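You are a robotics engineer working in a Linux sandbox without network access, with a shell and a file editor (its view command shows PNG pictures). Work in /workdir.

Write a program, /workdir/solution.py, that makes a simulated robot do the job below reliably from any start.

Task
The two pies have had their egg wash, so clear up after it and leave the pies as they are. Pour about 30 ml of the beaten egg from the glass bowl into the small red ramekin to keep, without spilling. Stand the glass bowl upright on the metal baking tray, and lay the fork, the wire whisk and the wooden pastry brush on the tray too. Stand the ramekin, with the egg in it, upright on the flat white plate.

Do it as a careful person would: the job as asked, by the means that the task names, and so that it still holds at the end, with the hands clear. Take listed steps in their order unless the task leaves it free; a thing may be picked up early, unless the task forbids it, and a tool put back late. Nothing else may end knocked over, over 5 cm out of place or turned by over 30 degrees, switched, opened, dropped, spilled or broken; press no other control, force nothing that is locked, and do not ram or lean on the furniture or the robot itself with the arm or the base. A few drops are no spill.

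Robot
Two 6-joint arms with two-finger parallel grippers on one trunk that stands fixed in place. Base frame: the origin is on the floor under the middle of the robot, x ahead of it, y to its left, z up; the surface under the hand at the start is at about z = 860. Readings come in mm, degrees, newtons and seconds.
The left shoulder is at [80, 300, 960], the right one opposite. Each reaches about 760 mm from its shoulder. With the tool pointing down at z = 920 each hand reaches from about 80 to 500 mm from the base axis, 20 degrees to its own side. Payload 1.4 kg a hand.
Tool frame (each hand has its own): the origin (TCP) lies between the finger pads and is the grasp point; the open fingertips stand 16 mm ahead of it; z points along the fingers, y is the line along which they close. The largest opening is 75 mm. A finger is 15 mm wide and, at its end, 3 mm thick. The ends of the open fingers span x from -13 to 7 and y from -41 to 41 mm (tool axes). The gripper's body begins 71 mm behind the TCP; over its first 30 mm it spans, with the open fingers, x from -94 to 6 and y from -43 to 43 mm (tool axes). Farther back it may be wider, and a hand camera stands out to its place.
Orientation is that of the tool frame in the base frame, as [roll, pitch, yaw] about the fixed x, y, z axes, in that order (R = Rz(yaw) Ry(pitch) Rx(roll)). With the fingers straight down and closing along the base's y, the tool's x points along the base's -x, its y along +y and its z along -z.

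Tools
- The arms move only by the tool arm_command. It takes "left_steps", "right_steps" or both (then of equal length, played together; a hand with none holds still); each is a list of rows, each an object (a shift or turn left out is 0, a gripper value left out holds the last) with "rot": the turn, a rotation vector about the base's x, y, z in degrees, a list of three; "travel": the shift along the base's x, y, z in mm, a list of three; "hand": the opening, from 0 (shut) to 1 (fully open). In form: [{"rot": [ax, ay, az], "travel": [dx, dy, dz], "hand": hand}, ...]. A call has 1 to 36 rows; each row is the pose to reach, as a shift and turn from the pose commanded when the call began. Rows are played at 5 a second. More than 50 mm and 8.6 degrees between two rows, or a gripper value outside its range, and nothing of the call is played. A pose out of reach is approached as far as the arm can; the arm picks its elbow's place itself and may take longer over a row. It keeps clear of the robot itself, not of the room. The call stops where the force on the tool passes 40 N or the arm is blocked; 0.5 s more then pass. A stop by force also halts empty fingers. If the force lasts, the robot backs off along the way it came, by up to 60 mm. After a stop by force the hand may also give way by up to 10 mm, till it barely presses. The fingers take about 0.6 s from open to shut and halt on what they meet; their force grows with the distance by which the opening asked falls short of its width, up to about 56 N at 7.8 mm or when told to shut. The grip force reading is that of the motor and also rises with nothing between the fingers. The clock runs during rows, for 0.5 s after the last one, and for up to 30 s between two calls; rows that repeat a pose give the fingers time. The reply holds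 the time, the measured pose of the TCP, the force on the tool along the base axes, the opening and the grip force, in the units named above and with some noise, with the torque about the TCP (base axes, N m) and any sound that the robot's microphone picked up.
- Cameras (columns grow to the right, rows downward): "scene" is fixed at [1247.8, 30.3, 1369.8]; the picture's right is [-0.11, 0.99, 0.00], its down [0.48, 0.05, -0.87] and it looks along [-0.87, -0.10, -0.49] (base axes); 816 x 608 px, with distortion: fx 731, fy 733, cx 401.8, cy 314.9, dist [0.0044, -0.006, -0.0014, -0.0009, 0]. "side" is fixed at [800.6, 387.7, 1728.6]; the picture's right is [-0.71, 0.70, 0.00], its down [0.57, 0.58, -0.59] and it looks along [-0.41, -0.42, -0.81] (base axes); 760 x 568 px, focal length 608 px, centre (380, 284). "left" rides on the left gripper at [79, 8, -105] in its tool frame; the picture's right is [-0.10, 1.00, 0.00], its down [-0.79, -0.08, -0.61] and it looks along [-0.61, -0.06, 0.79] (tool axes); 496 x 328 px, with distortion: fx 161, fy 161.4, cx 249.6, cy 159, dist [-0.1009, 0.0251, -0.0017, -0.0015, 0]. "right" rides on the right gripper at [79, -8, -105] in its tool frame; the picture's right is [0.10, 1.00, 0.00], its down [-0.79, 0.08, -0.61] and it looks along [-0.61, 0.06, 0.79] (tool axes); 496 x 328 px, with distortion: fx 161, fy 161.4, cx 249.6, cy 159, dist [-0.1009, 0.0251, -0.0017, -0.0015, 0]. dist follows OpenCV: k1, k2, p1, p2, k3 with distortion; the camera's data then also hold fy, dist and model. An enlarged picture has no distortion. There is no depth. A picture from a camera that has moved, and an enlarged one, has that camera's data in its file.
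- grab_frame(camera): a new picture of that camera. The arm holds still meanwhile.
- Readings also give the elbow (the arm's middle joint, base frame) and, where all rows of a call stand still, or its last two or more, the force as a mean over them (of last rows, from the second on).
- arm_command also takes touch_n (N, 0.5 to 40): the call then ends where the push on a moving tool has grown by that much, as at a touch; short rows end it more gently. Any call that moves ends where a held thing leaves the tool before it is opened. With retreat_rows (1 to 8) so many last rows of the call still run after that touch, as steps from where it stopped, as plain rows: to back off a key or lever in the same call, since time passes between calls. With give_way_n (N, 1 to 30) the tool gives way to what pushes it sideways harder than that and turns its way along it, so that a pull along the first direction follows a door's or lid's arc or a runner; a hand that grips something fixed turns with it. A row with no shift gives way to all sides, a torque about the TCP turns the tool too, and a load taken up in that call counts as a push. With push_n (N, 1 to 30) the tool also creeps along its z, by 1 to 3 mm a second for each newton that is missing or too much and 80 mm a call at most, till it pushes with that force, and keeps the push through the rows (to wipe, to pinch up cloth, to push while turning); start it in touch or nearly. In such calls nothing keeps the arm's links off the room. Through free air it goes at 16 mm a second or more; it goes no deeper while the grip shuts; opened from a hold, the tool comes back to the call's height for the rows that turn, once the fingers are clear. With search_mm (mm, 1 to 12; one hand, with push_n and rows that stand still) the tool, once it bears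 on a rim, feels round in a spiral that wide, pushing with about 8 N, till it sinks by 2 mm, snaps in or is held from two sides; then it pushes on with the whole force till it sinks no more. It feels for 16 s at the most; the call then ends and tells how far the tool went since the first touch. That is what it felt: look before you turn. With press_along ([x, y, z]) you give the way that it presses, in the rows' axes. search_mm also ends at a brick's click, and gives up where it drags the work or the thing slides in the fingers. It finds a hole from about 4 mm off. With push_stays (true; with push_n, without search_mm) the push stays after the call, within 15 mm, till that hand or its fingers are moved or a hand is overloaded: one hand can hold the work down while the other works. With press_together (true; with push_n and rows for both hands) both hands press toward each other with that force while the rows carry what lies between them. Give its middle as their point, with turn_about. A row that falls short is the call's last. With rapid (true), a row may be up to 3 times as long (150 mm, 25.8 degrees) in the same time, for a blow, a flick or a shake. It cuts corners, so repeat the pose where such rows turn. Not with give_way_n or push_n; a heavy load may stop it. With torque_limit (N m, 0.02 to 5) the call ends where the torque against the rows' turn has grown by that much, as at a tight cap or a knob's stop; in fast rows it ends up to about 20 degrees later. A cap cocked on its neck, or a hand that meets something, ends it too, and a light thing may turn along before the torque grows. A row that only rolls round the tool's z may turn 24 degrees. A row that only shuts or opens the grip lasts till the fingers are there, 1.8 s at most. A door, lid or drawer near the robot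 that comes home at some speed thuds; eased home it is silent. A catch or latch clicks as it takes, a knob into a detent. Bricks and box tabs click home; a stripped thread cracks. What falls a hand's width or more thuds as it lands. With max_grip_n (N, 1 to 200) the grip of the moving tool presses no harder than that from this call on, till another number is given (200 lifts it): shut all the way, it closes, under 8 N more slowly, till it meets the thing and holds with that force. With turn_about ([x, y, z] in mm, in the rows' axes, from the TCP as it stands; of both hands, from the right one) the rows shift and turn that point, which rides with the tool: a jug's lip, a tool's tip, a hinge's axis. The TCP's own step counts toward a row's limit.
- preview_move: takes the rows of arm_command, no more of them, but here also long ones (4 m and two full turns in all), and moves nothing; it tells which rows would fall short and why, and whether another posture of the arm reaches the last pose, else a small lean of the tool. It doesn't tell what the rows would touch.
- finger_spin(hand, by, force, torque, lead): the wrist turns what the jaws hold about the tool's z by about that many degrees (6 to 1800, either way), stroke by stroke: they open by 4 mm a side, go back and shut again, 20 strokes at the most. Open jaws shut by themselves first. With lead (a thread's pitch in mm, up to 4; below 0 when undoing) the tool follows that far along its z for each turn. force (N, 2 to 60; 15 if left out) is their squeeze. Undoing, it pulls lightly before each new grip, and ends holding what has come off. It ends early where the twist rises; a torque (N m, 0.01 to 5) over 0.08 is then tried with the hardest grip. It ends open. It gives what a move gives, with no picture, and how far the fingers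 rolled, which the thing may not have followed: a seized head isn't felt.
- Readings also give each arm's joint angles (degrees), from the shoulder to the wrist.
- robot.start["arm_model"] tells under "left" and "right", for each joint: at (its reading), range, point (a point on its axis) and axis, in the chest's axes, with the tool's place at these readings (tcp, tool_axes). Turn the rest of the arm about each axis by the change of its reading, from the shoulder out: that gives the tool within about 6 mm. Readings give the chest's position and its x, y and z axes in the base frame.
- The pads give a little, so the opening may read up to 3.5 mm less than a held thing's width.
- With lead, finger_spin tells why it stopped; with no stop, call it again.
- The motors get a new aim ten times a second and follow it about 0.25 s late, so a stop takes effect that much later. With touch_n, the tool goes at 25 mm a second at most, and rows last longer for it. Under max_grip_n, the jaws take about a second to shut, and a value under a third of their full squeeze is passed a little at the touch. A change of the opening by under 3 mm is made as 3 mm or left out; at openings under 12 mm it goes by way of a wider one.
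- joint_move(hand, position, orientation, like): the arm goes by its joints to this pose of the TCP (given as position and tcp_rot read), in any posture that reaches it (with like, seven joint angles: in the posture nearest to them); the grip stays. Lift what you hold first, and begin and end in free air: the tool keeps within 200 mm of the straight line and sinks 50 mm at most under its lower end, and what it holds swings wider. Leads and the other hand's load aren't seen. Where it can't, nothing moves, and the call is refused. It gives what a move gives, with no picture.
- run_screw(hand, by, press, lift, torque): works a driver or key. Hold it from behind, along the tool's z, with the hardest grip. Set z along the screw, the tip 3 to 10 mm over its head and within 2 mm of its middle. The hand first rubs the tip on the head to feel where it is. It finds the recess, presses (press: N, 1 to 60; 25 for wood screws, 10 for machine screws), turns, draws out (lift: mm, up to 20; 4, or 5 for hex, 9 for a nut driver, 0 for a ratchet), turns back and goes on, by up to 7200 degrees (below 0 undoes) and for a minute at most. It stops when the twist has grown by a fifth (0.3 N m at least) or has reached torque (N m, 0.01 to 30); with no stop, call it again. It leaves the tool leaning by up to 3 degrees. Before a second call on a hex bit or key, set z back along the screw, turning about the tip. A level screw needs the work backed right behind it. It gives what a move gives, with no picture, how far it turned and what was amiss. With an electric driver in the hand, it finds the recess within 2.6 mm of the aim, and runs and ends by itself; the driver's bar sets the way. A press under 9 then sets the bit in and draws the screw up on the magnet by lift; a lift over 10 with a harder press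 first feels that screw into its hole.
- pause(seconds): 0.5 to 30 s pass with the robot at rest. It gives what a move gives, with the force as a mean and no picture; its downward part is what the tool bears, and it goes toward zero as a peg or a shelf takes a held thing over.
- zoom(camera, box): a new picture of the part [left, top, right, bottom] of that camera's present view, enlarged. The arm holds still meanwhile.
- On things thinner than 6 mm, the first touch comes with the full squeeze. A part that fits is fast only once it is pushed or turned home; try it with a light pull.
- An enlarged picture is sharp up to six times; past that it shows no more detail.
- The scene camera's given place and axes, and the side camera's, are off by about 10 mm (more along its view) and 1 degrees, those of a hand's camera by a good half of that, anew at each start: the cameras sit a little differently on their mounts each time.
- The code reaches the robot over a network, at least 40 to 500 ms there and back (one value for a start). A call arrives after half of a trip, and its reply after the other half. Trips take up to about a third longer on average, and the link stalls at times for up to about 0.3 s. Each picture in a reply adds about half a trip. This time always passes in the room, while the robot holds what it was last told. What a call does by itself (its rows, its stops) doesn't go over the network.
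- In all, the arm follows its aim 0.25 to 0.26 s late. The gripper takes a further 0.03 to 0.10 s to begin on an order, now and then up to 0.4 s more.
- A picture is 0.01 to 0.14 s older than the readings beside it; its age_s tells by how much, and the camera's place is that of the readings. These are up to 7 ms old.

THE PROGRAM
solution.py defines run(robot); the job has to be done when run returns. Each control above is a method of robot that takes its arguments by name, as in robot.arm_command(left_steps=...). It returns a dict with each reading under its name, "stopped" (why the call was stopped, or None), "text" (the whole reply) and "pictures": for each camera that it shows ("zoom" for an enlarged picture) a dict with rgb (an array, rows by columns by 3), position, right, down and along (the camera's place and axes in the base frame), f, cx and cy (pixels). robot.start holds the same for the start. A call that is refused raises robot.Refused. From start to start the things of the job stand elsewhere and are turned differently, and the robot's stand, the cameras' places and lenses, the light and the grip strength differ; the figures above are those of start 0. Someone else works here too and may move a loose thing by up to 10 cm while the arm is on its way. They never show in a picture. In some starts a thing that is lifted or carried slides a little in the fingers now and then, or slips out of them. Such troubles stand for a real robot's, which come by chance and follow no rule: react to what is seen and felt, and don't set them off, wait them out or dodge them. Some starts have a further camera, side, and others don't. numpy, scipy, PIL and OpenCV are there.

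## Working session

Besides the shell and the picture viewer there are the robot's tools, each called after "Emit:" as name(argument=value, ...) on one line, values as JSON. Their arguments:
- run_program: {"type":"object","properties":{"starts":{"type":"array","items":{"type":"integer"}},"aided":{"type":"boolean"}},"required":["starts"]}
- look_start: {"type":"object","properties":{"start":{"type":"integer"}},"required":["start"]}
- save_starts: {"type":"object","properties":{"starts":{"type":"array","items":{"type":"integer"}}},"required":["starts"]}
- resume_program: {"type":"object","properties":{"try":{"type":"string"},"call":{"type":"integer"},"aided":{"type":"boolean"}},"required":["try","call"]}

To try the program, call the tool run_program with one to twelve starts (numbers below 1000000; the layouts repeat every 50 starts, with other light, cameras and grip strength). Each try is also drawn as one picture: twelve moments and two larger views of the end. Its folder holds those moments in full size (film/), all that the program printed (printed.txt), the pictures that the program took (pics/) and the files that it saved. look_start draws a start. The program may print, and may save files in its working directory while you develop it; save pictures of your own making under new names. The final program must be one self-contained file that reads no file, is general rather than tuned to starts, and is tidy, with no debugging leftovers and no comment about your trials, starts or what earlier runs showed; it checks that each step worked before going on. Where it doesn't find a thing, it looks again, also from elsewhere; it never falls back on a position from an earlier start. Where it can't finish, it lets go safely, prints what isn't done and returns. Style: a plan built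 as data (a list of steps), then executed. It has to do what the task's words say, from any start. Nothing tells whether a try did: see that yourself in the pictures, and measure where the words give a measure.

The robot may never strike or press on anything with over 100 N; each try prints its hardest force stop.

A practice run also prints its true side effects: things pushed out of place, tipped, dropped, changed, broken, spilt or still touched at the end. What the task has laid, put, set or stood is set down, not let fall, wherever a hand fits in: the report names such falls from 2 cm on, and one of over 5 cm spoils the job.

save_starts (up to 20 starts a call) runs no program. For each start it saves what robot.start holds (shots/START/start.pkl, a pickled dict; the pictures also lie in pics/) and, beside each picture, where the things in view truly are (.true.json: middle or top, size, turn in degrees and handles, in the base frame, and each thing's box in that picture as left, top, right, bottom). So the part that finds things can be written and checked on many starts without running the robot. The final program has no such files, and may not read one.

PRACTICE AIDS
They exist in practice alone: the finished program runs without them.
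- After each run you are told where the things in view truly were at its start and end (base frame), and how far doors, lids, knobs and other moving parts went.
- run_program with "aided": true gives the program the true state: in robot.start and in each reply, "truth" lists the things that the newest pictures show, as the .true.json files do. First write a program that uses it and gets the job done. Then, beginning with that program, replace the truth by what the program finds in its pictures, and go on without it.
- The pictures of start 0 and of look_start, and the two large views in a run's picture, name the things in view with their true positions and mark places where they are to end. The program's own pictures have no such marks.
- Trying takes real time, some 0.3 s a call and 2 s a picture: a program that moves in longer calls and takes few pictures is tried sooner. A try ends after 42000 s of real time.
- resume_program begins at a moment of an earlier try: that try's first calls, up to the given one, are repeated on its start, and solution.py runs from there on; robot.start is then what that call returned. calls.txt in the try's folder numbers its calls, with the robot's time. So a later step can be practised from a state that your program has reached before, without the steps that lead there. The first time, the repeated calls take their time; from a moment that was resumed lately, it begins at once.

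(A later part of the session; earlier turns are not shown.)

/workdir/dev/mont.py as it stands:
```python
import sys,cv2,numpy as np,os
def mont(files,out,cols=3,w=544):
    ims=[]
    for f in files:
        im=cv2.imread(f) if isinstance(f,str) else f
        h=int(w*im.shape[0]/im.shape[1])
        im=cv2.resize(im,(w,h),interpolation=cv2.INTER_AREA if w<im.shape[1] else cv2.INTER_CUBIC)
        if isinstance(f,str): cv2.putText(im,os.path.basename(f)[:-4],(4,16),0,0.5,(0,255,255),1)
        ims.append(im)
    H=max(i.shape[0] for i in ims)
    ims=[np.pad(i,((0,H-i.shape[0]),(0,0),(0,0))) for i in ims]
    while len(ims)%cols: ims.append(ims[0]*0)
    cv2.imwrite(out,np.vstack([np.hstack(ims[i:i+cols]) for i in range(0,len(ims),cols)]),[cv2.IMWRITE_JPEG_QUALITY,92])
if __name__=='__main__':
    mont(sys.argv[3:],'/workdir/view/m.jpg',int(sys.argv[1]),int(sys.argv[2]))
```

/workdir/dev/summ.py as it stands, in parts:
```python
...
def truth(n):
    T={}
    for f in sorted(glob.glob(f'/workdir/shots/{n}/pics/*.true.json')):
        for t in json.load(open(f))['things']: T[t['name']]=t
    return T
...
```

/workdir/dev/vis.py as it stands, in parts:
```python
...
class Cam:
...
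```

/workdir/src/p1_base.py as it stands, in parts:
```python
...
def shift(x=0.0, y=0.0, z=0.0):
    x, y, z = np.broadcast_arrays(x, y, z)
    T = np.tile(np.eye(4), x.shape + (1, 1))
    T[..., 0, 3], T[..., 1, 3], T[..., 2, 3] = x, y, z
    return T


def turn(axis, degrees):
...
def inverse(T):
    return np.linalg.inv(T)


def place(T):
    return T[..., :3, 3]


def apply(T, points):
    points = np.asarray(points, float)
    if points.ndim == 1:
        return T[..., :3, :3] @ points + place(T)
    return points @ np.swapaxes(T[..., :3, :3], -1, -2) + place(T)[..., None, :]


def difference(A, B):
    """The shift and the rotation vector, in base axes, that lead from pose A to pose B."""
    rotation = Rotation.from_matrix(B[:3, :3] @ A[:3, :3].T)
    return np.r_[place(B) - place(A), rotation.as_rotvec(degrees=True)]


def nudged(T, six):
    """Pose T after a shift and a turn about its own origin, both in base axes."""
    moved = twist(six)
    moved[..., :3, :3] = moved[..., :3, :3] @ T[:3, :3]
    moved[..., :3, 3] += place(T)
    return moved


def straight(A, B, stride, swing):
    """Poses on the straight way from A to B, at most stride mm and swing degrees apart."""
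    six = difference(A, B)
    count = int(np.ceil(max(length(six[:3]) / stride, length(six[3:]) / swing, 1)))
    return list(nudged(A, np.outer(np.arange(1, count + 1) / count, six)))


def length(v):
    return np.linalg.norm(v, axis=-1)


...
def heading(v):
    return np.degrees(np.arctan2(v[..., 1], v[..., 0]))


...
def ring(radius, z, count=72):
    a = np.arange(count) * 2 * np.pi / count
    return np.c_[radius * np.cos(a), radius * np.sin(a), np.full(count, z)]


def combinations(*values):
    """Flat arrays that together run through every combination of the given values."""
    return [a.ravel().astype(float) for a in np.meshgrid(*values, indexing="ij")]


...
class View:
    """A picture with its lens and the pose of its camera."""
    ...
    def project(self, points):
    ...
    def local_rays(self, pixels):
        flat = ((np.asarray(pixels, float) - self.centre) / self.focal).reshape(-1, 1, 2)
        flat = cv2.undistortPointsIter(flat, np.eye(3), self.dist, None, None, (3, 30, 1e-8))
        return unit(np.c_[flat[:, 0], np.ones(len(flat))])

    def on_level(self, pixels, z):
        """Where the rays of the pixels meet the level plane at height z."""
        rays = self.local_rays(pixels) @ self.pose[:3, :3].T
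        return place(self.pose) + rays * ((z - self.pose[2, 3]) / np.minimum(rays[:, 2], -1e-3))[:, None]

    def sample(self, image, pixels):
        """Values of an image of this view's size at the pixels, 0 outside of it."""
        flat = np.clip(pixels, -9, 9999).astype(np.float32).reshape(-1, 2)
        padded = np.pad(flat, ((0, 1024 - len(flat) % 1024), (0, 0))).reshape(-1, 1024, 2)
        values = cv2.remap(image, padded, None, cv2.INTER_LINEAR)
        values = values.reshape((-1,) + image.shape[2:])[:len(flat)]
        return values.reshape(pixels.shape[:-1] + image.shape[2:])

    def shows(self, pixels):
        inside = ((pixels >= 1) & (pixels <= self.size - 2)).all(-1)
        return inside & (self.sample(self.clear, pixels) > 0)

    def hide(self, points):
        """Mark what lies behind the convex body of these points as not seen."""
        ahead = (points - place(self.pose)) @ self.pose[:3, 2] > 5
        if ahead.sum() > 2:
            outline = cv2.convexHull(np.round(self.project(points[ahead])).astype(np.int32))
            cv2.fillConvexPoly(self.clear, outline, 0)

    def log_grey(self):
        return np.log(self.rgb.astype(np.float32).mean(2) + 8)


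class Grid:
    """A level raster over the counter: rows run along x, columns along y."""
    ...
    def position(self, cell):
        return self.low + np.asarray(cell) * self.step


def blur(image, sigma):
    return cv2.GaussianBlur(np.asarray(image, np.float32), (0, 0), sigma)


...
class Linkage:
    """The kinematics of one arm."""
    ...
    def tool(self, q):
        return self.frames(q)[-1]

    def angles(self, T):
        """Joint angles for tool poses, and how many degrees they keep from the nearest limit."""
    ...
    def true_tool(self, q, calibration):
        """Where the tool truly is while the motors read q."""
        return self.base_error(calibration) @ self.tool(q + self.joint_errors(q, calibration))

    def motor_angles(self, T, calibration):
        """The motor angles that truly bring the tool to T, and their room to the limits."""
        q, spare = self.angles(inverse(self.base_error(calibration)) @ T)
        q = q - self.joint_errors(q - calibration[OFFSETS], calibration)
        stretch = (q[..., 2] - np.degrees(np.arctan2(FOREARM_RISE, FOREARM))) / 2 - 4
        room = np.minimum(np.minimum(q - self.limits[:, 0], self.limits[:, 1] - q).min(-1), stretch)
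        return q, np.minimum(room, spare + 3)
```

```bash
cd /workdir/src; cat > p2_arm.py <<'E'
def finger_points(opening, side):
    """Corners of one finger in the tool frame."""
    corners = np.array([[6, 0, 16], [6, 3, 16], [-3, 0, 14], [-14, 0, 2], [-38, 0, -37], [-62, 0, -70],
                        [6, 0, -70], [6, 25, -49], [6, 26, -70], [-62, 26, -70]], float)
    return (corners + [0, opening / 2, 0]) * [1, side, 1]


PALM_POINTS = np.array(combinations([-94, 9], [-64, 64], [-66, -99])).T


class Arm:
    """One arm with its gripper and camera. Poses are true poses unless called aims or readings."""

    def __init__(self, robot, name):
        self.robot, self.name = robot, name
        self.linkage = Linkage(robot.start["arm_model"][name], robot.start["chest position"])
        self.side = np.sign(self.linkage.base[1])
        self.calibration = USUAL_CALIBRATION.copy()
        self.read(robot.start)
        self.aim = self.reading
        self.trim = np.zeros(6)
        self.lens = View(robot.start["pictures"][name])
        self.mount = inverse(self.reading) @ self.lens.pose

    def read(self, reply):
        self.reading = shift(*reply[self.name + "_position"])
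        self.reading[:3, :3] = Rotation.from_euler("xyz", reply[self.name + "_tcp_rot"], degrees=True).as_matrix()
        self.opening = reply[self.name + "_opening"]

    @property
    def pose(self):
        return self.true_pose(self.reading)

    @property
    def goal(self):
        """The pose that the arm was last sent to."""
        return self.true_pose(nudged(self.aim, -self.trim))

    def true_pose(self, reading):
        return self.linkage.true_tool(self.linkage.angles(reading)[0], self.calibration)

    def room(self, poses):
        """Degrees left to the nearest joint limit at the poses; below zero they are out of reach."""
        return self.linkage.motor_angles(np.asarray(poses), self.calibration)[1]

    def facing(self, x, y, z, pitch, roll=0.0, tilt=0.0):
        """Tool poses that lean away from the arm's base by pitch."""
        swing = np.degrees(np.arctan2(y - self.linkage.base[1], x - self.linkage.base[0]))
        return (shift(x, y, z) @ turn("z", swing) @ turn("y", -pitch) @ turn("z", roll) @ turn("x", tilt)
                @ FINGERS_DOWN)

    def play(self, aims, opening=None, **options):
        """Send the motors through the aims. Returns whether they went all the way."""
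        for first in range(0, len(aims), 36):
            part = aims[first:first + 36]
            steps = [difference(self.aim, aim) for aim in part]
            grip = {} if opening is None else {"hand": float(np.clip(opening / FULL_OPENING, 0, 1))}
            rows = [{"travel": step[:3].tolist(), "rot": step[3:].tolist(), **grip} for step in steps]
            reply = self.robot.arm_command(**{self.name + "_steps": rows}, **options)
            self.read(reply)
            self.aim = part[-1]
            if reply["stopped"] or "out of reach" in reply["text"]:
                self.aim, self.trim = self.reading, np.zeros(6)
                return False
        return True

    def follow(self, poses, speed=30.0, spin=6.5, keep_trim=False, **options):
        """Glide along closely spaced poses, easing in and out; speed and spin are per row."""
        way = [nudged(self.aim, -self.trim)]
        way += list(self.linkage.tool(self.linkage.motor_angles(np.array(poses), self.calibration)[0]))
        legs = [difference(a, b) for a, b in zip(way, way[1:])]
        marks = np.cumsum([0] + [max(length(leg[:3]) / speed, length(leg[3:]) / spin, 1e-6) for leg in legs])
        count = int(np.ceil(marks[-1])) + (3 if marks[-1] > 1 else 1)
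        pace = np.minimum(1, np.minimum(np.arange(count) + 1, count - np.arange(count)) / 4)
        shares = np.cumsum(pace) / pace.sum()
        aims = []
        for share, index in zip(shares, np.interp(shares * marks[-1], marks, np.arange(len(marks)))):
            leg = min(int(index), len(legs) - 1)
            aim = nudged(way[leg], legs[leg] * (index - leg))
            aims.append(nudged(aim, self.trim * (1 if keep_trim else 1 - share)))
        self.trim = self.trim * keep_trim
        return self.play(aims, **options)

    def line(self, goal, speed=30.0, spin=6.5, **options):
        return self.follow(straight(self.goal, goal, 20, 5), speed, spin, **options)

    def joint_way(self, start, goal):
        """Poses between two poses when all joints turn evenly."""
        ends = self.linkage.motor_angles(np.array([start, goal]), self.calibration)[0]
        count = int(np.abs(ends[1] - ends[0]).max() / 3) + 2
        return list(self.linkage.true_tool(np.linspace(*ends, count)[1:], self.calibration))

    def settle(self, tolerance=1.2, tries=4):
        """Aim off by what the joints' friction and sag hold the tool back."""
        wanted = nudged(self.aim, -self.trim)
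        for _ in range(tries):
            miss = difference(self.reading, wanted)
            if length(miss[:3]) < tolerance and length(miss[3:]) < 0.8:
                return
            self.trim = np.clip(self.trim + 0.8 * miss, [-18] * 3 + [-3] * 3, [18] * 3 + [3] * 3)
            if not self.play([nudged(wanted, self.trim)] * 2):
                return

    def grip(self, opening, **options):
        self.play([self.aim] * 3, opening, **options)

    def camera_mount(self, calibration=None):
        error = (self.calibration if calibration is None else calibration)[MOUNT]
        return nudged(self.mount, error)

    def camera(self, tool):
        """The hand camera as it would stand with the tool at this pose."""
        return self.lens.at(tool @ self.camera_mount())

    def look(self, points=None):
        """A picture of the hand camera, enlarged to the given points if there are any."""
        view = take_picture(self.robot, self.name, self.camera(self.pose), points)
        view.angles = self.linkage.angles(view.pose @ inverse(self.mount))[0]
        self.locate(view)
        return view

    def locate(self, view, play=0.0):
        view.tool = self.linkage.true_tool(view.angles + play, self.calibration)
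        view.pose = view.tool @ self.camera_mount()
        view.clear[:] = 1
        for part in (finger_points(self.opening, -1), finger_points(self.opening, 1), PALM_POINTS):
            view.hide(apply(view.tool, part))
        rim = int(view.focal[0] / 80) * 2 + 1
        view.clear = cv2.erode(view.clear, np.ones((rim, rim), np.uint8))


def take_picture(robot, camera, lens, points):
    if points is None:
        return View(robot.grab_frame(camera=camera)["pictures"][camera])
    pixels = np.clip(lens.project(points), 0, lens.size)
    low, high = pixels.min(0), pixels.max(0)
    half = lens.size / 2 * np.clip(((high - low) / lens.size).max(), 1 / 6, 1)
    middle = np.clip((low + high) / 2, half, lens.size - half)
    box = [int(round(value)) for value in (*(middle - half), *(middle + half))]
    return View(robot.zoom(camera=camera, box=box)["pictures"]["zoom"])


class SceneCamera:
    """The fixed camera."""

    def __init__(self, robot, arms):
        self.robot, self.arms = robot, arms
        self.lens = View(robot.start["pictures"]["scene"])
        self.given_pose = self.lens.pose

    def look(self, points=None):
        view = take_picture(self.robot, "scene", self.lens, points).at(self.lens.pose)
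        cube = np.array(combinations(*[[-1, 1]] * 3)).T
        for arm in self.arms:
            for part in (finger_points(arm.opening, -1), finger_points(arm.opening, 1), PALM_POINTS):
                view.hide((apply(arm.pose, part)[:, None] + 3 * cube).reshape(-1, 3))
            frames = arm.linkage.frames(arm.linkage.angles(arm.reading)[0])
            chain = [place(frame) for frame in frames[1:5]] + [apply(arm.pose, [-44, 0, -110])]
            for link in zip(chain, chain[1:]):
                view.hide((np.array(link)[:, None] + 36 * cube).reshape(-1, 3))
        return view
E
cat > p3_calib.py <<'E'
# ---------------------------------------------------------------------------------------------
# Calibration: the specks on the counter tie all cameras and both arms to one frame
# ---------------------------------------------------------------------------------------------

def finger_outline():
    """Pairs of points just inside and just outside the outline of the open fingers."""
    inside, outside = [], []
    for side in (-1, 1):
        edges = [([6, 39.8, 15], [6, 45.3, -11], [0, 1, 0]), ([6, 45.3, -11], [6, 61.3, -48], [0, 1, 0]),
                 ([3, 37.5, 15], [-13, 37.5, 3], [0, -1, 0]), ([-13, 37.5, 3], [-33, 37.5, -30], [0, -1, 0]),
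                 ([5.5, 38.5, 16], [5.5, 39.5, 16], [0.8, 0, 0.6])]
        for start, end, outward in edges:
            points = np.linspace(start, end, 10)
            inside.append((points - 0.9 * np.array(outward)) * [1, side, 1])
            outside.append((points + 0.9 * np.array(outward)) * [1, side, 1])
    return np.vstack(inside), np.vstack(outside)


def find_fingertips(arm, views):
    """The point between the fingertips in the camera's frame, from pictures with open fingers.

    The fingers are the one dark thing that stands still while the background changes."""
    mean = np.mean([view.log_grey() for view in views], 0)
    camera = arm.lens.at(arm.mount)
    inside, outside = finger_outline()
    best = np.zeros(3)
    for step, count, sigma in ((2.0, 11, 1.5), (0.5, 6, 0.6), (0.15, 4, 0.5)):
        shifts = best + np.array(combinations(*[step * np.arange(-count, count + 1)] * 3)).T
        dark, light = (camera.sample(blur(mean, sigma), camera.project(points - shifts[:, None]))
                       for points in (inside, outside))
        best = shifts[(light - dark).mean(1).argmax()]
    return apply(inverse(arm.mount), [5, 0, FINGER_LEAD] - best)


def counter_texture(view, grid):
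    """The counter's fine texture as seen from above, and the size of a pixel on it."""
    points = grid.points(TABLE_Z)
    pixels = view.project(points)
    offset = points - place(view.pose)
    grain = length(offset) * np.maximum(offset @ view.pose[:3, 2], 1) / (view.pose[2, 3] - TABLE_Z) / view.focal[0]
    colour = view.sample(blur(view.rgb, 1.5), pixels) + 12
    plain = (colour.min(-1) > 0.72 * colour.max(-1)).astype(np.uint8)
    usable = view.shows(pixels) & (grain < 4.5) & (cv2.erode(plain, np.ones((3, 3), np.uint8)) > 0)
    grey = view.sample(blur(view.log_grey(), 0.3 + view.focal[0] * grid.step / 3000), pixels) * usable
    fine, coarse = (blur(grey, sigma) / np.maximum(blur(usable, sigma), 1e-3) for sigma in (1, 4))
    return (fine - coarse) * usable, np.where(blur(usable, 4) > 0.85, grain, np.inf)


def peak_of(scores):
    """Place (to a fraction of a cell), height and lead over the runner-up of the highest score."""
    i, j = np.unravel_index(scores.argmax(), scores.shape)
    if min(i, j) == 0 or i == len(scores) - 1 or j == scores.shape[1] - 1:
        return np.array([i, j], float), 0.0, 0.0
    rest = scores.copy()
    rest[max(i - 3, 0):i + 4, max(j - 3, 0):j + 4] = 0
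    fractions = [(a - c) / min(2 * (a - 2 * b + c), -1e-9)
                 for a, b, c in (scores[i - 1:i + 2, j], scores[i, j - 1:j + 2])]
    return np.add((i, j), fractions), scores[i, j], scores[i, j] - rest.max()


def match_specks(views, sources, targets, step, reach):
    """Find patches of the source views again in the target views.

    Returns for each match the two views' indices and the two rays in their cameras' frames."""
    grid = Grid((200, -600), (900, 600), step)
    textures, grains = zip(*(counter_texture(view, grid) for view in views))
    finest = np.min([grains[i] for i in sources], 0)
    half, edge = 10, 10 + int(reach / step)
    padded = [np.pad(texture, edge) for texture in textures]
    pairs, cells = [], []
    for a in sources:
        eligible = (np.isfinite(grains[a]) & (grains[a] <= 1.15 * finest)).astype(np.uint8)
        corners = cv2.goodFeaturesToTrack(np.tanh(textures[a] * 5), 45, 0.03, 8, mask=eligible, blockSize=9)
        for j, i in [] if corners is None else corners[:, 0].astype(int):
            patch = padded[a][i + edge - half:i + edge + half + 1, j + edge - half:j + edge + half + 1]
            for b in (b for b in targets if b != a and np.isfinite(grains[b][i, j])):
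                window = padded[b][i:i + 2 * edge + 1, j:j + 2 * edge + 1]
                cell, height, lead = peak_of(cv2.matchTemplate(window, patch, cv2.TM_CCOEFF_NORMED))
                if height > 0.7 and lead > 0.08:
                    pairs.append((a, b))
                    cells.append(((i, j), cell + (i, j) - edge + half))
    pairs = np.reshape(pairs, (-1, 2)).astype(int)
    spots = np.dstack([grid.position(np.reshape(cells, (-1, 2, 2))), np.full(pairs.shape, TABLE_Z)])
    rays = np.zeros(spots.shape)
    for index in np.unique(pairs):
        rays[pairs == index] = views[index].local_rays(views[index].project(spots[pairs == index]))
    return pairs, rays


class Survey:
    """Bundle adjustment of both arms' calibrations and the scene camera's pose."""

    PLAY = np.array([0.1, 0.1, 0.1, 0.22, 0.22, 0.22])

    def __init__(self, arms, hand_views, scene, scene_views):
        self.arms, self.hand_views, self.scene = arms, hand_views, scene
        self.views = [view for views in hand_views for view in views] + scene_views
        self.hand_count = len(self.views) - len(scene_views)
        self.fingertips = [find_fingertips(arm, views) for arm, views in zip(arms, hand_views)]
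        self.splits = np.cumsum([len(USUAL_CALIBRATION) + 6 * len(views) for views in hand_views])
        self.unknowns = np.zeros(self.splits[-1] + 6)

    def unpack(self, unknowns):
        """Each arm's calibration and the play of its joints in each picture; the scene camera's pose."""
        *blocks, scene = np.split(unknowns, self.splits)
        count = len(USUAL_CALIBRATION)
        arms = [(USUAL_CALIBRATION + block[:count] * CALIBRATION_SPREAD, block[count:].reshape(-1, 6) * self.PLAY)
                for block in blocks]
        return arms, nudged(self.scene.given_pose, scene * [14, 14, 14, 1, 1, 1])

    def misfits(self, unknowns, pairs, rays):
        """How far matched specks fall apart on the counter, and the fingertips from where they show."""
        arms, scene_pose = self.unpack(unknowns)
        poses, tips = [], []
        for arm, views, seen, (calibration, play) in zip(self.arms, self.hand_views, self.fingertips, arms):
            mount = arm.camera_mount(calibration)
            poses.extend(arm.linkage.true_tool(np.array([view.angles for view in views]) + play, calibration) @ mount)
            tips.extend(apply(mount, seen) - [5, 0, FINGER_LEAD])
        poses = np.array(poses + [scene_pose] * (len(self.views) - self.hand_count))[pairs]
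        along = np.einsum("mkij,mkj->mki", poses[..., :3, :3], rays)
        spots = poses[..., :2, 3] + along[..., :2] * (TABLE_Z - poses[..., 2:3, 3]) / along[..., 2:]
        return spots[:, 0] - spots[:, 1], np.array(tips)

    def adjust(self, pairs, rays, tolerances):
        """Reweighted Gauss-Newton steps that trust ever closer matches. Returns which ones agree."""
        for tolerance in tolerances:
            gaps = length(self.misfits(self.unknowns, pairs, rays)[0])
            weights = 1 / (1 + (gaps / tolerance) ** 2) / max(tolerance, 1)

            def residuals(unknowns):
                specks, tips = self.misfits(unknowns, pairs, rays)
                return np.r_[(specks * weights[:, None]).ravel(), tips / 0.5, unknowns]

            now = residuals(self.unknowns)
            slopes = np.array([residuals(self.unknowns + 1e-4 * step) - now
                               for step in np.eye(len(self.unknowns))]) / 1e-4
            self.unknowns -= np.linalg.solve(slopes @ slopes.T, slopes @ now)
        arms, self.scene.lens.pose = self.unpack(self.unknowns)
        for arm, views, (calibration, plays) in zip(self.arms, self.hand_views, arms):
            arm.calibration = calibration
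            for view, play in zip(views, plays):
                arm.locate(view, play)
        for view in self.views[self.hand_count:]:
            view.pose = self.scene.lens.pose
        return length(self.misfits(self.unknowns, pairs, rays)[0]) < 1.5

    def solve(self):
        """Calibrate. Returns for each picture how many of its specks agree with other pictures."""
        hands, everything = range(self.hand_count), range(len(self.views))
        self.adjust(np.zeros((0, 2), int), np.zeros((0, 2, 3)), [1])
        self.adjust(*match_specks(self.views, hands, hands, 2.2, 55), [30, 15, 8, 4, 2])
        near = match_specks(self.views, hands, hands, 1.6, 14)
        far = match_specks(self.views, hands, everything[self.hand_count:], 2.2, 130)
        self.adjust(*near, [5, 2, 1])
        self.adjust(*(np.concatenate(both) for both in zip(near, far)), [60, 30, 15, 8, 4, 2, 1])
        pairs, rays = match_specks(self.views, hands, everything, 1.25, 8)
        agree = self.adjust(pairs, rays, [2, 1, 0.7, 0.7])
        return np.bincount(pairs[agree].ravel(), minlength=len(self.views))
E
cat > /workdir/dev/build.sh <<'E'
#!/bin/bash
cd /workdir/src; python3 - <<'P'
import glob
open('/workdir/dev/sol.py','w').write('\n\n'.join(open(f).read() for f in sorted(glob.glob('p[0-9]*.py'))))
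P
E
chmod +x /workdir/dev/build.sh; sed -i '1s|.*|#!/usr/bin/env bash|' /workdir/dev/build.sh; bash /workdir/dev/build.sh
cat > /workdir/dev/harness.py <<'E'
"""dev-only: records calls, replies and notes"""
import pickle,sys,time,traceback,numpy as np,cv2
np.set_printoptions(suppress=True,precision=1,linewidth=200)
REC=[];NOTE=[]
def note(*a): NOTE.append(f'[{len(REC)}] '+' '.join(str(x) for x in a))
def slim(r):
    r=dict(r)
    r['pictures']={k:dict(p,rgb=cv2.imencode('.png',p['rgb'])[1]) for k,p in (r.get('pictures') or {}).items()}
    return r
def fat(r):
    r=dict(r)
    r['pictures']={k:dict(p,rgb=cv2.imdecode(p['rgb'],1)) for k,p in (r.get('pictures') or {}).items()}
    return r
class Rec:
    def __init__(s,robot): s.r=robot;s.start=robot.start;s.Refused=robot.Refused;s.last=robot.start
    def __getattr__(s,n):
        def f(**kw):
            r=getattr(s.r,n)(**kw); REC.append((n,kw,slim(r))); s.last=r
            if r.get('stopped') or 'out of reach' in r['text'] or 'sound' in r['text'] or 'heard' in r['text']:
                note('!!',n,r.get('stopped'),[l for l in r['text'].split('\n') if 'reach' in l or 'sound' in l or 'heard' in l])
            return r
        return f
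    def true(s,name):
        for t in s.last.get('truth') or []:
            if t['name']==name: return t
def wrap(robot,fn):
    REC.clear();NOTE.clear()
    try: fn(Rec(robot))
    except Exception: 
        note(traceback.format_exc()); print(traceback.format_exc()[-700:])
    finally:
        pickle.dump((slim(robot.start),REC),open('rec.pkl','wb')); open('notes.txt','w').write('\n'.join(NOTE)+'\n')
class Replay:
    class Refused(Exception): pass
    def __init__(s,path):
        st,s.rec=pickle.load(open(path+'/rec.pkl','rb')); s.start=fat(st); s.i=0; s.last=s.start
    def __getattr__(s,n):
        def f(**kw):
            m,k,r=s.rec[s.i]; s.i+=1
            assert m==n and k.get('camera')==kw.get('camera'),('replay diverged',s.i,m,n)
            s.last=r
            return fat(r)
        return f
    true=Rec.true
E
cat > /workdir/dev/exp_survey.py <<'E'
from sol import *; from harness import *
POSES=[(300,300,1000,10,0,0),(330,180,1040,17,0,0),(330,100,980,5,55,0),(400,200,985,12,90,15),(400,220,1070,35,0,-20),(480,100,1040,35,0,20),(400,60,1020,22,-40,0),(560,110,1030,42,25,0),(260,220,1070,25,20,10)]
def survey(robot):
    arms=[Arm(robot,'left'),Arm(robot,'right')]; scene=SceneCamera(robot,arms)
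    hv=[]
    for a in arms: a.line(shift(z=75)@a.pose,speed=15)
    for a in arms:
        v=[]
        for x,y,z,p,r,t in POSES:
            g=a.facing(x,y*a.side,z,p,r*a.side,t*a.side)
            w=a.joint_way(a.goal,g); a.follow(w,speed=45,spin=8); v.append(a.look())
            note(a.name,a.room(g),place(np.array(w))[:,2].min(),difference(a.pose,g))
        a.follow(a.joint_way(a.goal,a.facing(190,a.side*380,1060,30)),speed=45,spin=8)
        hv.append(v)
    sv=[scene.look(np.array(combinations([x-130,x+130],[y-170,y+170],[TABLE_Z])).T) for x,y in ((430,-300),(430,0),(430,300),(680,100))]
    return arms,hv,scene,sv
def main(robot):
    arms,hv,scene,sv=survey(robot)
E
cat > /workdir/solution.py <<'E'
import sys; sys.path.insert(0,'/workdir/dev')
import harness, exp_survey as m
def run(robot): harness.wrap(robot,m.main)
E
cd /workdir/dev; python3 - <<'E'
from exp_survey import *; from summ import *
class R: start=start(0)
for h in ('left','right'):
  a=Arm(R,h);g0=shift(z=75)@a.pose
  for x,y,z,p,r,t in POSES+[(190,380,1060,30,0,0)]:
    g=a.facing(x,y*a.side,z,p,r*a.side,t*a.side); w=np.array(a.joint_way(g0,g));g0=g
    print(a.linkage.angles(g)[0],round(a.room(g)),place(w)[:,2].min().round(),place(w@a.mount)[:,2].min().round())
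E
```

```text
[ -0.   -6.5 105.2  71.2  90.    0. ] 19 972.0 1076.0
[24.   0.4 89.9 72.7 90.   0. ] 18 1004.0 1094.0
[30.6 15.4 86.8 72.9 89.5 49.1] 18 980.0 1081.0
[ 9.5 21.8 77.4 83.7 90.4 83.1] 7 981.0 1083.0
[ 2.3 -0.3 89.7 59.5 64.  -9.9] 31 988.0 1095.0
[ 33.3  24.6  66.4  56.7 114.4   7.1] 23 1040.0 1078.0
[ 39.4  20.1  72.8  65.1  91.6 -36.1] 26 1020.0 1080.0
[18.5 31.2 61.3 45.5 88.4 23.3] 21 1019.0 1058.0
[ 25.4 -18.9  99.4  78.5 100.7  23.7] 11 1037.0 1068.0
[-31.6 -39.5 113.2  76.3  90.   -0. ] 13 1060.0 1112.0
[  0.   -6.5 105.2  71.2  90.   -0. ] 19 972.0 1074.0
[24.   0.4 89.9 72.7 90.   0. ] 18 1004.0 1092.0
[30.6 15.4 86.8 72.9 89.5 49.1] 18 980.0 1080.0
[ 9.5 21.8 77.4 83.7 90.4 83.1] 7 981.0 1081.0
[ 2.3 -0.3 89.7 59.5 64.  -9.9] 31 988.0 1094.0
[ 33.3  24.6  66.4  56.7 114.4   7.1] 23 1040.0 1078.0
[ 39.4  20.1  72.8  65.1  91.6 -36.1] 26 1020.0 1080.0
[18.5 31.2 61.3 45.5 88.4 23.3] 21 1019.0 1058.0
[ 25.4 -18.9  99.4  78.5 100.7  23.7] 11 1037.0 1067.0
[-31.6 -39.5 113.2  76.3  90.   -0. ] 13 1060.0 1111.0
```

Emit:
run_program(starts=[0,1,16,8,24,41], aided=true)

```text
start 0: the program ran to its end; ended at 64 s after 44 calls; force stops 0; side effects: none; picture: runs/007_start0/film.png
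truly, at the start (base frame, mm): glass bowl middle [421.0, 217.0, 887.0], turned 90.0 degrees; ramekin middle [530.0, 120.0, 883.0], turned 90.0 degrees; baking sheet top [580.0, -150.0, 864.0], turned 90.0 degrees; fork middle [320.0, -127.0, 866.0], turned 83.0 degrees; whisk middle [390.0, -150.0, 887.0], turned 90.0 degrees; pastry brush middle [321.0, 101.0, 869.0], turned -87.0 degrees; side plate middle [700.0, 160.0, 870.0], turned 90.0 degrees; flour bag middle [577.0, -421.0, 946.0], turned 134.0 degrees; rolling pin middle [609.0, 330.0, 881.0], turned -15.0 degrees; baking tray middle [580.0, -150.0, 869.0], turned 90.0 degrees; dough ball middle [538.0, -533.0, 884.0]; pastry trimmings middle [662.0, -506.0, 876.0]
truly, at the end (base frame, mm): glass bowl middle [421.0, 217.0, 887.0], turned 90.0 degrees; ramekin middle [530.0, 120.0, 883.0], turned 90.0 degrees; baking sheet top [580.0, -150.0, 864.0], turned 90.0 degrees; fork middle [320.0, -127.0, 866.0], turned 83.0 degrees; whisk middle [390.0, -150.0, 887.0], turned 90.0 degrees; pastry brush middle [321.0, 101.0, 869.0], turned -87.0 degrees; side plate middle [700.0, 160.0, 870.0], turned 90.0 degrees; flour bag middle [577.0, -421.0, 946.0], turned 134.0 degrees; dough ball middle [538.0, -533.0, 884.0]

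start 1: the program ran to its end; ended at 59 s after 44 calls; force stops 0; side effects: none; picture: runs/007_start1/film.png
truly, at the start (base frame, mm): glass bowl middle [421.0, 267.0, 887.0], turned 90.0 degrees; ramekin middle [530.0, 170.0, 883.0], turned 90.0 degrees; baking sheet top [580.0, -100.0, 864.0], turned 90.0 degrees; fork middle [306.0, -116.0, 866.0], turned 88.0 degrees; whisk middle [390.0, -100.0, 887.0], turned 90.0 degrees; pastry brush middle [321.0, 151.0, 869.0], turned -87.0 degrees; side plate middle [700.0, 210.0, 870.0], turned 90.0 degrees; flour bag middle [577.0, -371.0, 946.0], turned 134.0 degrees; dough ball middle [538.0, -483.0, 884.0]; baking tray middle [580.0, -100.0, 869.0], turned 90.0 degrees; pastry trimmings middle [662.0, -456.0, 876.0]; rolling pin middle [609.0, 380.0, 881.0], turned -15.0 degrees; meat pie middle [820.0, -220.0, 881.0], turned 90.0 degrees
truly, at the end (base frame, mm): glass bowl middle [421.0, 267.0, 887.0], turned 90.0 degrees; ramekin middle [530.0, 170.0, 883.0], turned 90.0 degrees; baking sheet top [580.0, -100.0, 864.0], turned 90.0 degrees; fork middle [306.0, -116.0, 866.0], turned 88.0 degrees; whisk middle [390.0, -100.0, 887.0], turned 90.0 degrees; pastry brush middle [321.0, 151.0, 869.0], turned -87.0 degrees; side plate middle [700.0, 210.0, 870.0], turned 90.0 degrees; dough ball middle [538.0, -483.0, 884.0]; flour bag middle [577.0, -371.0, 946.0], turned 134.0 degrees

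start 16: the program ran to its end; ended at 69 s after 44 calls; force stops 0; side effects: none; picture: runs/007_start16/film.png
truly, at the start (base frame, mm): glass bowl middle [471.0, 217.0, 887.0], turned 90.0 degrees; ramekin middle [580.0, 120.0, 883.0], turned 90.0 degrees; baking sheet top [630.0, -150.0, 864.0], turned 90.0 degrees; fork middle [370.0, -135.0, 866.0], turned 90.0 degrees; whisk middle [424.0, -241.0, 887.0], turned -90.0 degrees; pastry brush middle [371.0, 101.0, 869.0], turned -87.0 degrees; side plate middle [750.0, 160.0, 870.0], turned 90.0 degrees; flour bag middle [627.0, -421.0, 946.0], turned 134.0 degrees; rolling pin middle [659.0, 330.0, 881.0], turned -15.0 degrees; baking tray middle [630.0, -150.0, 869.0], turned 90.0 degrees; dough ball middle [588.0, -533.0, 884.0]
truly, at the end (base frame, mm): glass bowl middle [471.0, 217.0, 887.0], turned 90.0 degrees; ramekin middle [580.0, 120.0, 883.0], turned 90.0 degrees; baking sheet top [630.0, -150.0, 864.0], turned 90.0 degrees; fork middle [370.0, -135.0, 866.0], turned 90.0 degrees; whisk middle [424.0, -241.0, 887.0], turned -90.0 degrees; pastry brush middle [371.0, 101.0, 869.0], turned -87.0 degrees; side plate middle [750.0, 160.0, 870.0], turned 90.0 degrees

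start 8: the program ran to its end; ended at 79 s after 44 calls; force stops 0; side effects: none; picture: runs/007_start8/film.png
truly, at the start (base frame, mm): glass bowl middle [421.0, 267.0, 887.0], turned 90.0 degrees; ramekin middle [530.0, 170.0, 883.0], turned 90.0 degrees; baking sheet top [580.0, -100.0, 864.0], turned 90.0 degrees; fork middle [320.0, -85.0, 866.0], turned 90.0 degrees; whisk middle [390.0, -141.0, 887.0], turned -88.0 degrees; pastry brush middle [321.0, 151.0, 869.0], turned -87.0 degrees; side plate middle [700.0, 210.0, 870.0], turned 90.0 degrees; flour bag middle [577.0, -371.0, 946.0], turned 134.0 degrees; dough ball middle [538.0, -483.0, 884.0]; baking tray middle [580.0, -100.0, 869.0], turned 90.0 degrees; rolling pin middle [609.0, 380.0, 881.0], turned -15.0 degrees; frying pan middle [671.0, 695.0, 903.0], turned 70.0 degrees
truly, at the end (base frame, mm): glass bowl middle [421.0, 267.0, 887.0], turned 90.0 degrees; ramekin middle [530.0, 170.0, 883.0], turned 90.0 degrees; baking sheet top [580.0, -100.0, 864.0], turned 90.0 degrees; fork middle [320.0, -85.0, 866.0], turned 90.0 degrees; whisk middle [390.0, -141.0, 887.0], turned -88.0 degrees; pastry brush middle [321.0, 151.0, 869.0], turned -87.0 degrees; side plate middle [700.0, 210.0, 870.0], turned 90.0 degrees; dough ball middle [538.0, -483.0, 884.0]; flour bag middle [577.0, -371.0, 946.0], turned 134.0 degrees; rolling pin middle [609.0, 380.0, 881.0], turned -15.0 degrees

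start 24: the program ran to its end; ended at 73 s after 44 calls; force stops 0; side effects: none; picture: runs/007_start24/film.png
truly, at the start (base frame, mm): glass bowl middle [471.0, 217.0, 887.0], turned 90.0 degrees; ramekin middle [580.0, 120.0, 883.0], turned 90.0 degrees; baking sheet top [630.0, -150.0, 864.0], turned 90.0 degrees; fork middle [382.0, -172.0, 866.0], turned 92.0 degrees; whisk middle [440.0, -150.0, 887.0], turned 90.0 degrees; pastry brush middle [371.0, 101.0, 869.0], turned -87.0 degrees; side plate middle [750.0, 160.0, 870.0], turned 90.0 degrees; flour bag middle [627.0, -421.0, 946.0], turned 134.0 degrees; baking tray middle [630.0, -150.0, 869.0], turned 90.0 degrees; dough ball middle [588.0, -533.0, 884.0]; rolling pin middle [659.0, 330.0, 881.0], turned -15.0 degrees; pastry trimmings middle [712.0, -506.0, 876.0]
truly, at the end (base frame, mm): glass bowl middle [471.0, 217.0, 887.0], turned 90.0 degrees; ramekin middle [580.0, 120.0, 883.0], turned 90.0 degrees; baking sheet top [630.0, -150.0, 864.0], turned 90.0 degrees; fork middle [382.0, -172.0, 866.0], turned 92.0 degrees; whisk middle [440.0, -150.0, 887.0], turned 90.0 degrees; pastry brush middle [371.0, 101.0, 869.0], turned -87.0 degrees; side plate middle [750.0, 160.0, 870.0], turned 90.0 degrees

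start 41: the program ran to its end; ended at 58 s after 44 calls; force stops 0; side effects: none; picture: runs/007_start41/film.png
truly, at the start (base frame, mm): glass bowl middle [430.0, 218.0, 887.0], turned -179.0 degrees; ramekin middle [550.0, 27.0, 883.0], turned -108.0 degrees; baking sheet top [680.0, -250.0, 864.0], turned 90.0 degrees; fork middle [403.0, -270.0, 866.0], turned -97.0 degrees; whisk middle [492.0, -272.0, 887.0], turned 89.0 degrees; pastry brush middle [421.0, 1.0, 869.0], turned -87.0 degrees; side plate middle [800.0, 60.0, 870.0], turned 90.0 degrees; baking tray middle [680.0, -250.0, 869.0], turned 90.0 degrees; rolling pin middle [709.0, 230.0, 881.0], turned -15.0 degrees; flour bag middle [677.0, -521.0, 946.0], turned 134.0 degrees
truly, at the end (base frame, mm): glass bowl middle [430.0, 218.0, 887.0], turned -179.0 degrees; ramekin middle [550.0, 27.0, 883.0], turned -108.0 degrees; baking sheet top [680.0, -250.0, 864.0], turned 90.0 degrees; fork middle [403.0, -270.0, 866.0], turned -97.0 degrees; whisk middle [492.0, -272.0, 887.0], turned 89.0 degrees; pastry brush middle [421.0, 1.0, 869.0], turned -87.0 degrees; side plate middle [800.0, 60.0, 870.0], turned 90.0 degrees
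```

```bash
cd /workdir/dev; cat > test_calib.py <<'E'
from exp_survey import *; from summ import truth
import gt,vis,time,sys
D=pickle.load(open('gtposes.pkl','rb'))
def kabsch2(A,B):
    a,b=A.mean(0),B.mean(0); H=(A-a)[:,:2].T@(B-b)[:,:2]; t=np.degrees(np.arctan2(H[0,1]-H[1,0],H[0,0]+H[1,1]))
    return shift(b[0],b[1])@turn('z',t)@shift(-a[0],-a[1])
for n in map(int,sys.argv[1:]):
    R=Replay(f'../runs/007_start{n}'); arms,hv,scene,sv=survey(R)
    t=time.time(); S=Survey(arms,hv,scene,sv); c=S.solve(); print(n,round(time.time()-t,1),c)
    for a in arms: print('  ',a.calibration)
    off=np.array(truth(n)['side plate']['centre'][:2])-[700,160]
    pics=[fat(r)['pictures'] for m,k,r in R.rec if m in('grab_frame','zoom')]
    A=[];B=[];G=[]
    for v,p in zip(S.views,pics):
        c=vis.Cam(list(p.values())[0]); c.p=place(v.pose);c.R=v.pose[:3,:3]
        t,k=gt.solve(c,off)
        if t is not None and k[0]>40:
            T=shift(*t.p);T[:3,:3]=t.R; G.append((v.pose,T))
            P=np.array([[400,-200,860],[400,200,860],[600,0,860.]]); A+=list(P);B+=list(apply(T@inverse(v.pose),P))
    W=kabsch2(np.array(A),np.array(B)); print('   gauge',apply(W,[500,0,860]),heading(W[:3,0]).round(2))
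    e=np.array([difference(W@a,b) for a,b in G]); print('   views rms',np.sqrt((e**2).mean(0)).round(2).tolist(),'last',e[-1])
    if n in D:
        for a in arms:
            e=[]
            for d in D[n]:
                if d[0]==a.name:
                    C=shift(*d[4]);C[:3,:3]=d[5];T=shift(*d[6]);T[:3,:3]=d[7]
                    e.append(difference(W@a.true_pose(C@inverse(a.mount)),T@inverse(a.camera_mount())))
            e=np.array(e);print('   ',a.name,'mean',e.mean(0),'std',e.std(0).round(2).tolist(),'med',np.median(length(e[:,:3])).round(1),np.sort(length(e[:,:3]))[-4:])
    for a in arms: a.robot=None
    scene.robot=None
    pickle.dump((arms,hv,scene,sv,W),open(f'../runs/007_start{n}/cal.pkl','wb'))
E
python3 test_calib.py 0 1 16 8 24 41; head -20 ../runs/007_start0/notes.txt | cut -c1-150 | tail -4
```

```text
0 11.5 [ 68 129 102 252  67  42 260  28  65  60 175 100 118  77  47 129  20  68  43  24  27  31]
   [ 0.2 -0.4  0.1  2.   2.1  2.3  0.1  0.1  0.2  0.7  5.6  3.9 -2.8  0.2 -1.  -0.1  8.1 -0.1 -6.9  0.2  0.3 -0.2]
   [ 0.3 -0.3  0.3  3.4 -1.2  1.6  0.1  0.2  0.3  0.7 15.8 -1.1 -2.5  0.  -0.9  0.1 11.3 -4.1 -3.6 -0.  -0.1  0. ]
   gauge [503.8  -7.5 860. ] -0.13
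   views rms [2.37, 2.09, 1.89, 0.18, 0.24, 0.14] last [ 5.1  2.1  0.9 -0.1  0.1  0.1]
    left mean [-0.7 -0.3  0.9  0.2 -0.2 -0.1] std [0.96, 0.75, 0.74, 0.14, 0.37, 0.15] med 1.6 [2.4 2.5 2.6 3.9]
    right mean [-0.8 -1.2  1.3  0.   0.   0. ] std [0.99, 1.19, 2.03, 0.26, 0.27, 0.19] med 2.3 [3.8 4.6 6.3 7.7]
1 11.0 [120 109 171 187  89  16  74  13  76  67 170 189 144  46  23 150  21  69  29  19  38  38]
   [ 0.2 -0.2 -0.4  0.1  0.7  1.1  0.1  0.1  0.2  0.7  4.2  0.3 -1.5  0.1 -0.8 -0.1 -1.4 -5.4  6.1  0.1  0.6 -0.1]
   [-0.3 -0.7  0.1  1.9 -0.6  1.4  0.1  0.1  0.3  0.7 13.2 -0.1 -2.8  0.1 -0.7 -0.1 -3.6 -3.4  5.7 -0.1  0.  -0. ]
   gauge [496.1  -1.  860. ] 0.18
   views rms [2.58, 1.23, 2.03, 0.18, 0.26, 0.16] last [ 5.8  1.   2.  -0.1  0.   0.1]
    left mean [-0.5 -0.5  1.2  0.2 -0.1 -0.2] std [0.84, 0.84, 0.78, 0.15, 0.21, 0.15] med 1.9 [2.5 2.5 2.6 2.8]
    right mean [-1.7 -0.3  2.9  0.4  0.2  0.1] std [2.25, 2.27, 2.74, 0.47, 0.33, 0.31] med 4.7 [ 7.4  8.1  9.3 10.1]
16 11.3 [ 46 101  75 226  52 138 178  17  52  21 105  61  93  48 101  97  10  37  16  27  17  28]
   [ 0.1 -0.4  0.   2.8 -0.  -0.9  0.1  0.1  0.3  0.6 12.1  0.  -1.7 -0.1 -0.7 -0.  -7.8  4.9  2.   0.3 -0.  -0. ]
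   [-0.1 -0.4  0.   2.   0.3  0.2  0.   0.1  0.2  0.6  6.  -0.1 -3.6 -0.2 -0.7 -0.   0.6 -1.  -1.6 -0.1 -0.4 -0.1]
   gauge [503.6   0.6 860. ] 0.46
   views rms [3.29, 1.43, 2.28, 0.25, 0.3, 0.08] last [ 6.9 -0.1  2.  -0.1  0.   0. ]
    left mean [-1.5  0.2  0.9  0.2 -0.4 -0.2] std [0.68, 1.08, 0.97, 0.21, 0.25, 0.15] med 2.3 [2.7 2.9 3.  3.4]
    right mean [-2.7 -0.8  1.8 -0.1 -0.2 -0. ] std [1.29, 1.95, 2.99, 0.39, 0.37, 0.28] med 3.5 [ 7.1  7.4  8.6 14. ]
8 10.8 [ 71  78 102 172  84  37  84   5  52  64 145 126  93  63  19 105  19  59  15  14  13  22]
   [-0.4 -0.3 -0.1  2.  -2.   2.4  0.1  0.1  0.1  0.6  8.   2.6 -3.2  0.2 -0.9  0.2  1.5  3.9  4.4  0.1 -0.4 -0.2]
   [ 0.5 -0.2  0.1  2.1  1.5  2.1  0.1  0.1  0.2  0.6 11.3 -2.1 -3.7  0.3 -1.   0.2 -4.2  1.9  6.4  0.1 -0.2  0.1]
   gauge [500.4  -0.6 860. ] -0.09
   views rms [3.05, 1.7, 2.26, 0.21, 0.27, 0.19] last [ 7.5 -1.6  1.   0.   0.1 -0. ]
24 10.9 [ 29  52  62 173  55 122 174  15  45  37 133  48 101  70  65  98   2  36   0  31  33  33]
   [ -0.1  -0.7   0.2   5.5   1.    0.6   0.1   0.1   0.4   0.7  17.1  -1.1  -3.   -0.1  -0.4   0.  -10.4   5.6   5.   -0.1   0.2  -0.3]
   [ 0.1 -0.5 -0.2  0.4 -0.8  3.3  0.1  0.1  0.2  0.7 -2.5 -2.  -4.1 -0.1 -1.1  0.   3.9 10.4  4.   0.3  0.  -0.1]
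   gauge [506.7  -4.8 860. ] -0.15
   views rms [2.58, 2.06, 2.07, 0.22, 0.25, 0.09] last [ 4.8 -2.5  0.2  0.1  0.   0. ]
41 10.5 [  6  30  28 110  30 138  67  21   4  29  77  34  79  49  93  80  51  21  13  34  16  34]
   [-0.  -1.3 -0.6 -1.8 -0.8  2.1  0.1  0.1  0.2  0.9  2.2  1.5 -2.9  0.2 -0.6  0.   5.6  1.2 -8.   0.   0.1 -0.2]
   [-0.1 -0.3 -0.2  1.4  0.1 -0.9  0.1  0.1  0.3  0.7 13.5 -0.1 -2.7  0.1 -0.8 -0.   0.9 -3.7  1.6  0.3  0.  -0. ]
   gauge [490.9   0.7 860. ] 0.44
   views rms [3.98, 1.8, 2.79, 0.22, 0.3, 0.13] last [ 6.7 -3.1  4.9 -0.1 -0.  -0. ]
[33] right 23.081715914044715 1040.0117272906223 [ 2.2  2.6 -1.8  0.  -0.4 -0.3]
[35] right 25.65710179270478 1019.9972376355721 [-3.4  0.3  2.6  0.2 -0.1  0.8]
[37] right 20.96125533187896 1018.5636292219276 [ 2.6  0.5 -2.2  0.4  0.2 -0.2]
[39] right 11.118141557640868 1036.6580043853633 [-3.4 -2.1 -0.1 -0.5 -0.1  0.6]
```

```bash
cd /workdir/dev; cat > dv.py <<'E'
"""dev helpers"""
from sol import *; import json,pickle
from harness import *
from mont import mont
def loadview(f):
    p=json.load(open(f[:-4]+'.json')); p['rgb']=cv2.imread(f)[:,:,::-1]; return View(p)
def drawl(im,uv,col=(0,255,0),closed=True,k=1):
    cv2.polylines(im,[np.round(np.clip((uv+.5)*k-.5,-1e4,1e4)*16).astype(np.int32)],closed,col,1,cv2.LINE_AA,4)
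def dots(im,uv,col=(0,255,0),k=1,r=1):
    for u in uv: cv2.circle(im,tuple(np.round(np.clip((u+.5)*k-.5,-1e4,1e4)*16).astype(int)),int(16*r),col,-1,cv2.LINE_AA,4)
def bgr(v,g=1): return np.ascontiguousarray((255*(v.rgb[:,:,::-1]/255.)**g).astype(np.uint8))
SC0=[-5.1,-13.58,-12.78,-1.13,-.66,-.18];SD0=[1.98,-6.53,-10.16,-.23,.25,-.3]
E
python3 - <<'E'
from dv import *
d='/workdir/runs/004_start0/pics/'
ims=[]
for f,x in (('004',SC0),('010',SD0)):
    v=loadview(d+f+'_zoom.png'); v.pose=nudged(v.pose,x); im=bgr(v,.7)
    m=((v.rgb[...,0].astype(int)-v.rgb[...,2])>75).astype(np.uint8); m=cv2.morphologyEx(m,cv2.MORPH_OPEN,np.ones((15,15)))
    m&=(v.rgb[...,1]>90)
    c=max(cv2.findContours(m,0,1)[0],key=cv2.contourArea)[:,0]
    r=optimize.least_squares(lambda x:length(v.on_level(c,x[2])[:,:2]-[421,217])-x[3],[421,217,880,40],loss='cauchy',f_scale=.5);print(r.x,np.median(abs(r.fun)))
    for r_,z in ((25,0),(33,5),(39,10),(47,20),(52,30),(55,40),(57,54)): dots(im,v.project(ring(r_,860+z,60)+[421,217,0]))
    ims.append(im)
for f,x in (('005',SC0),('011',SD0)):
    v=loadview(d+f+'_zoom.png'); v.pose=nudged(v.pose,x); im=bgr(v,.7)
    for r_,z in ((42.5,0),(36,5),(42.5,46),(45,43)): dots(im,v.project(ring(r_,860+z,60)+[530,120,0]))
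    ims.append(im)
mont(ims,'/workdir/view/m.jpg',2,780)
E
```

```text
[421.  221.5 879.   39.5] 1.3482890064319086
[421.  217.7 880.4  40.3] 0.12700568626194553
```

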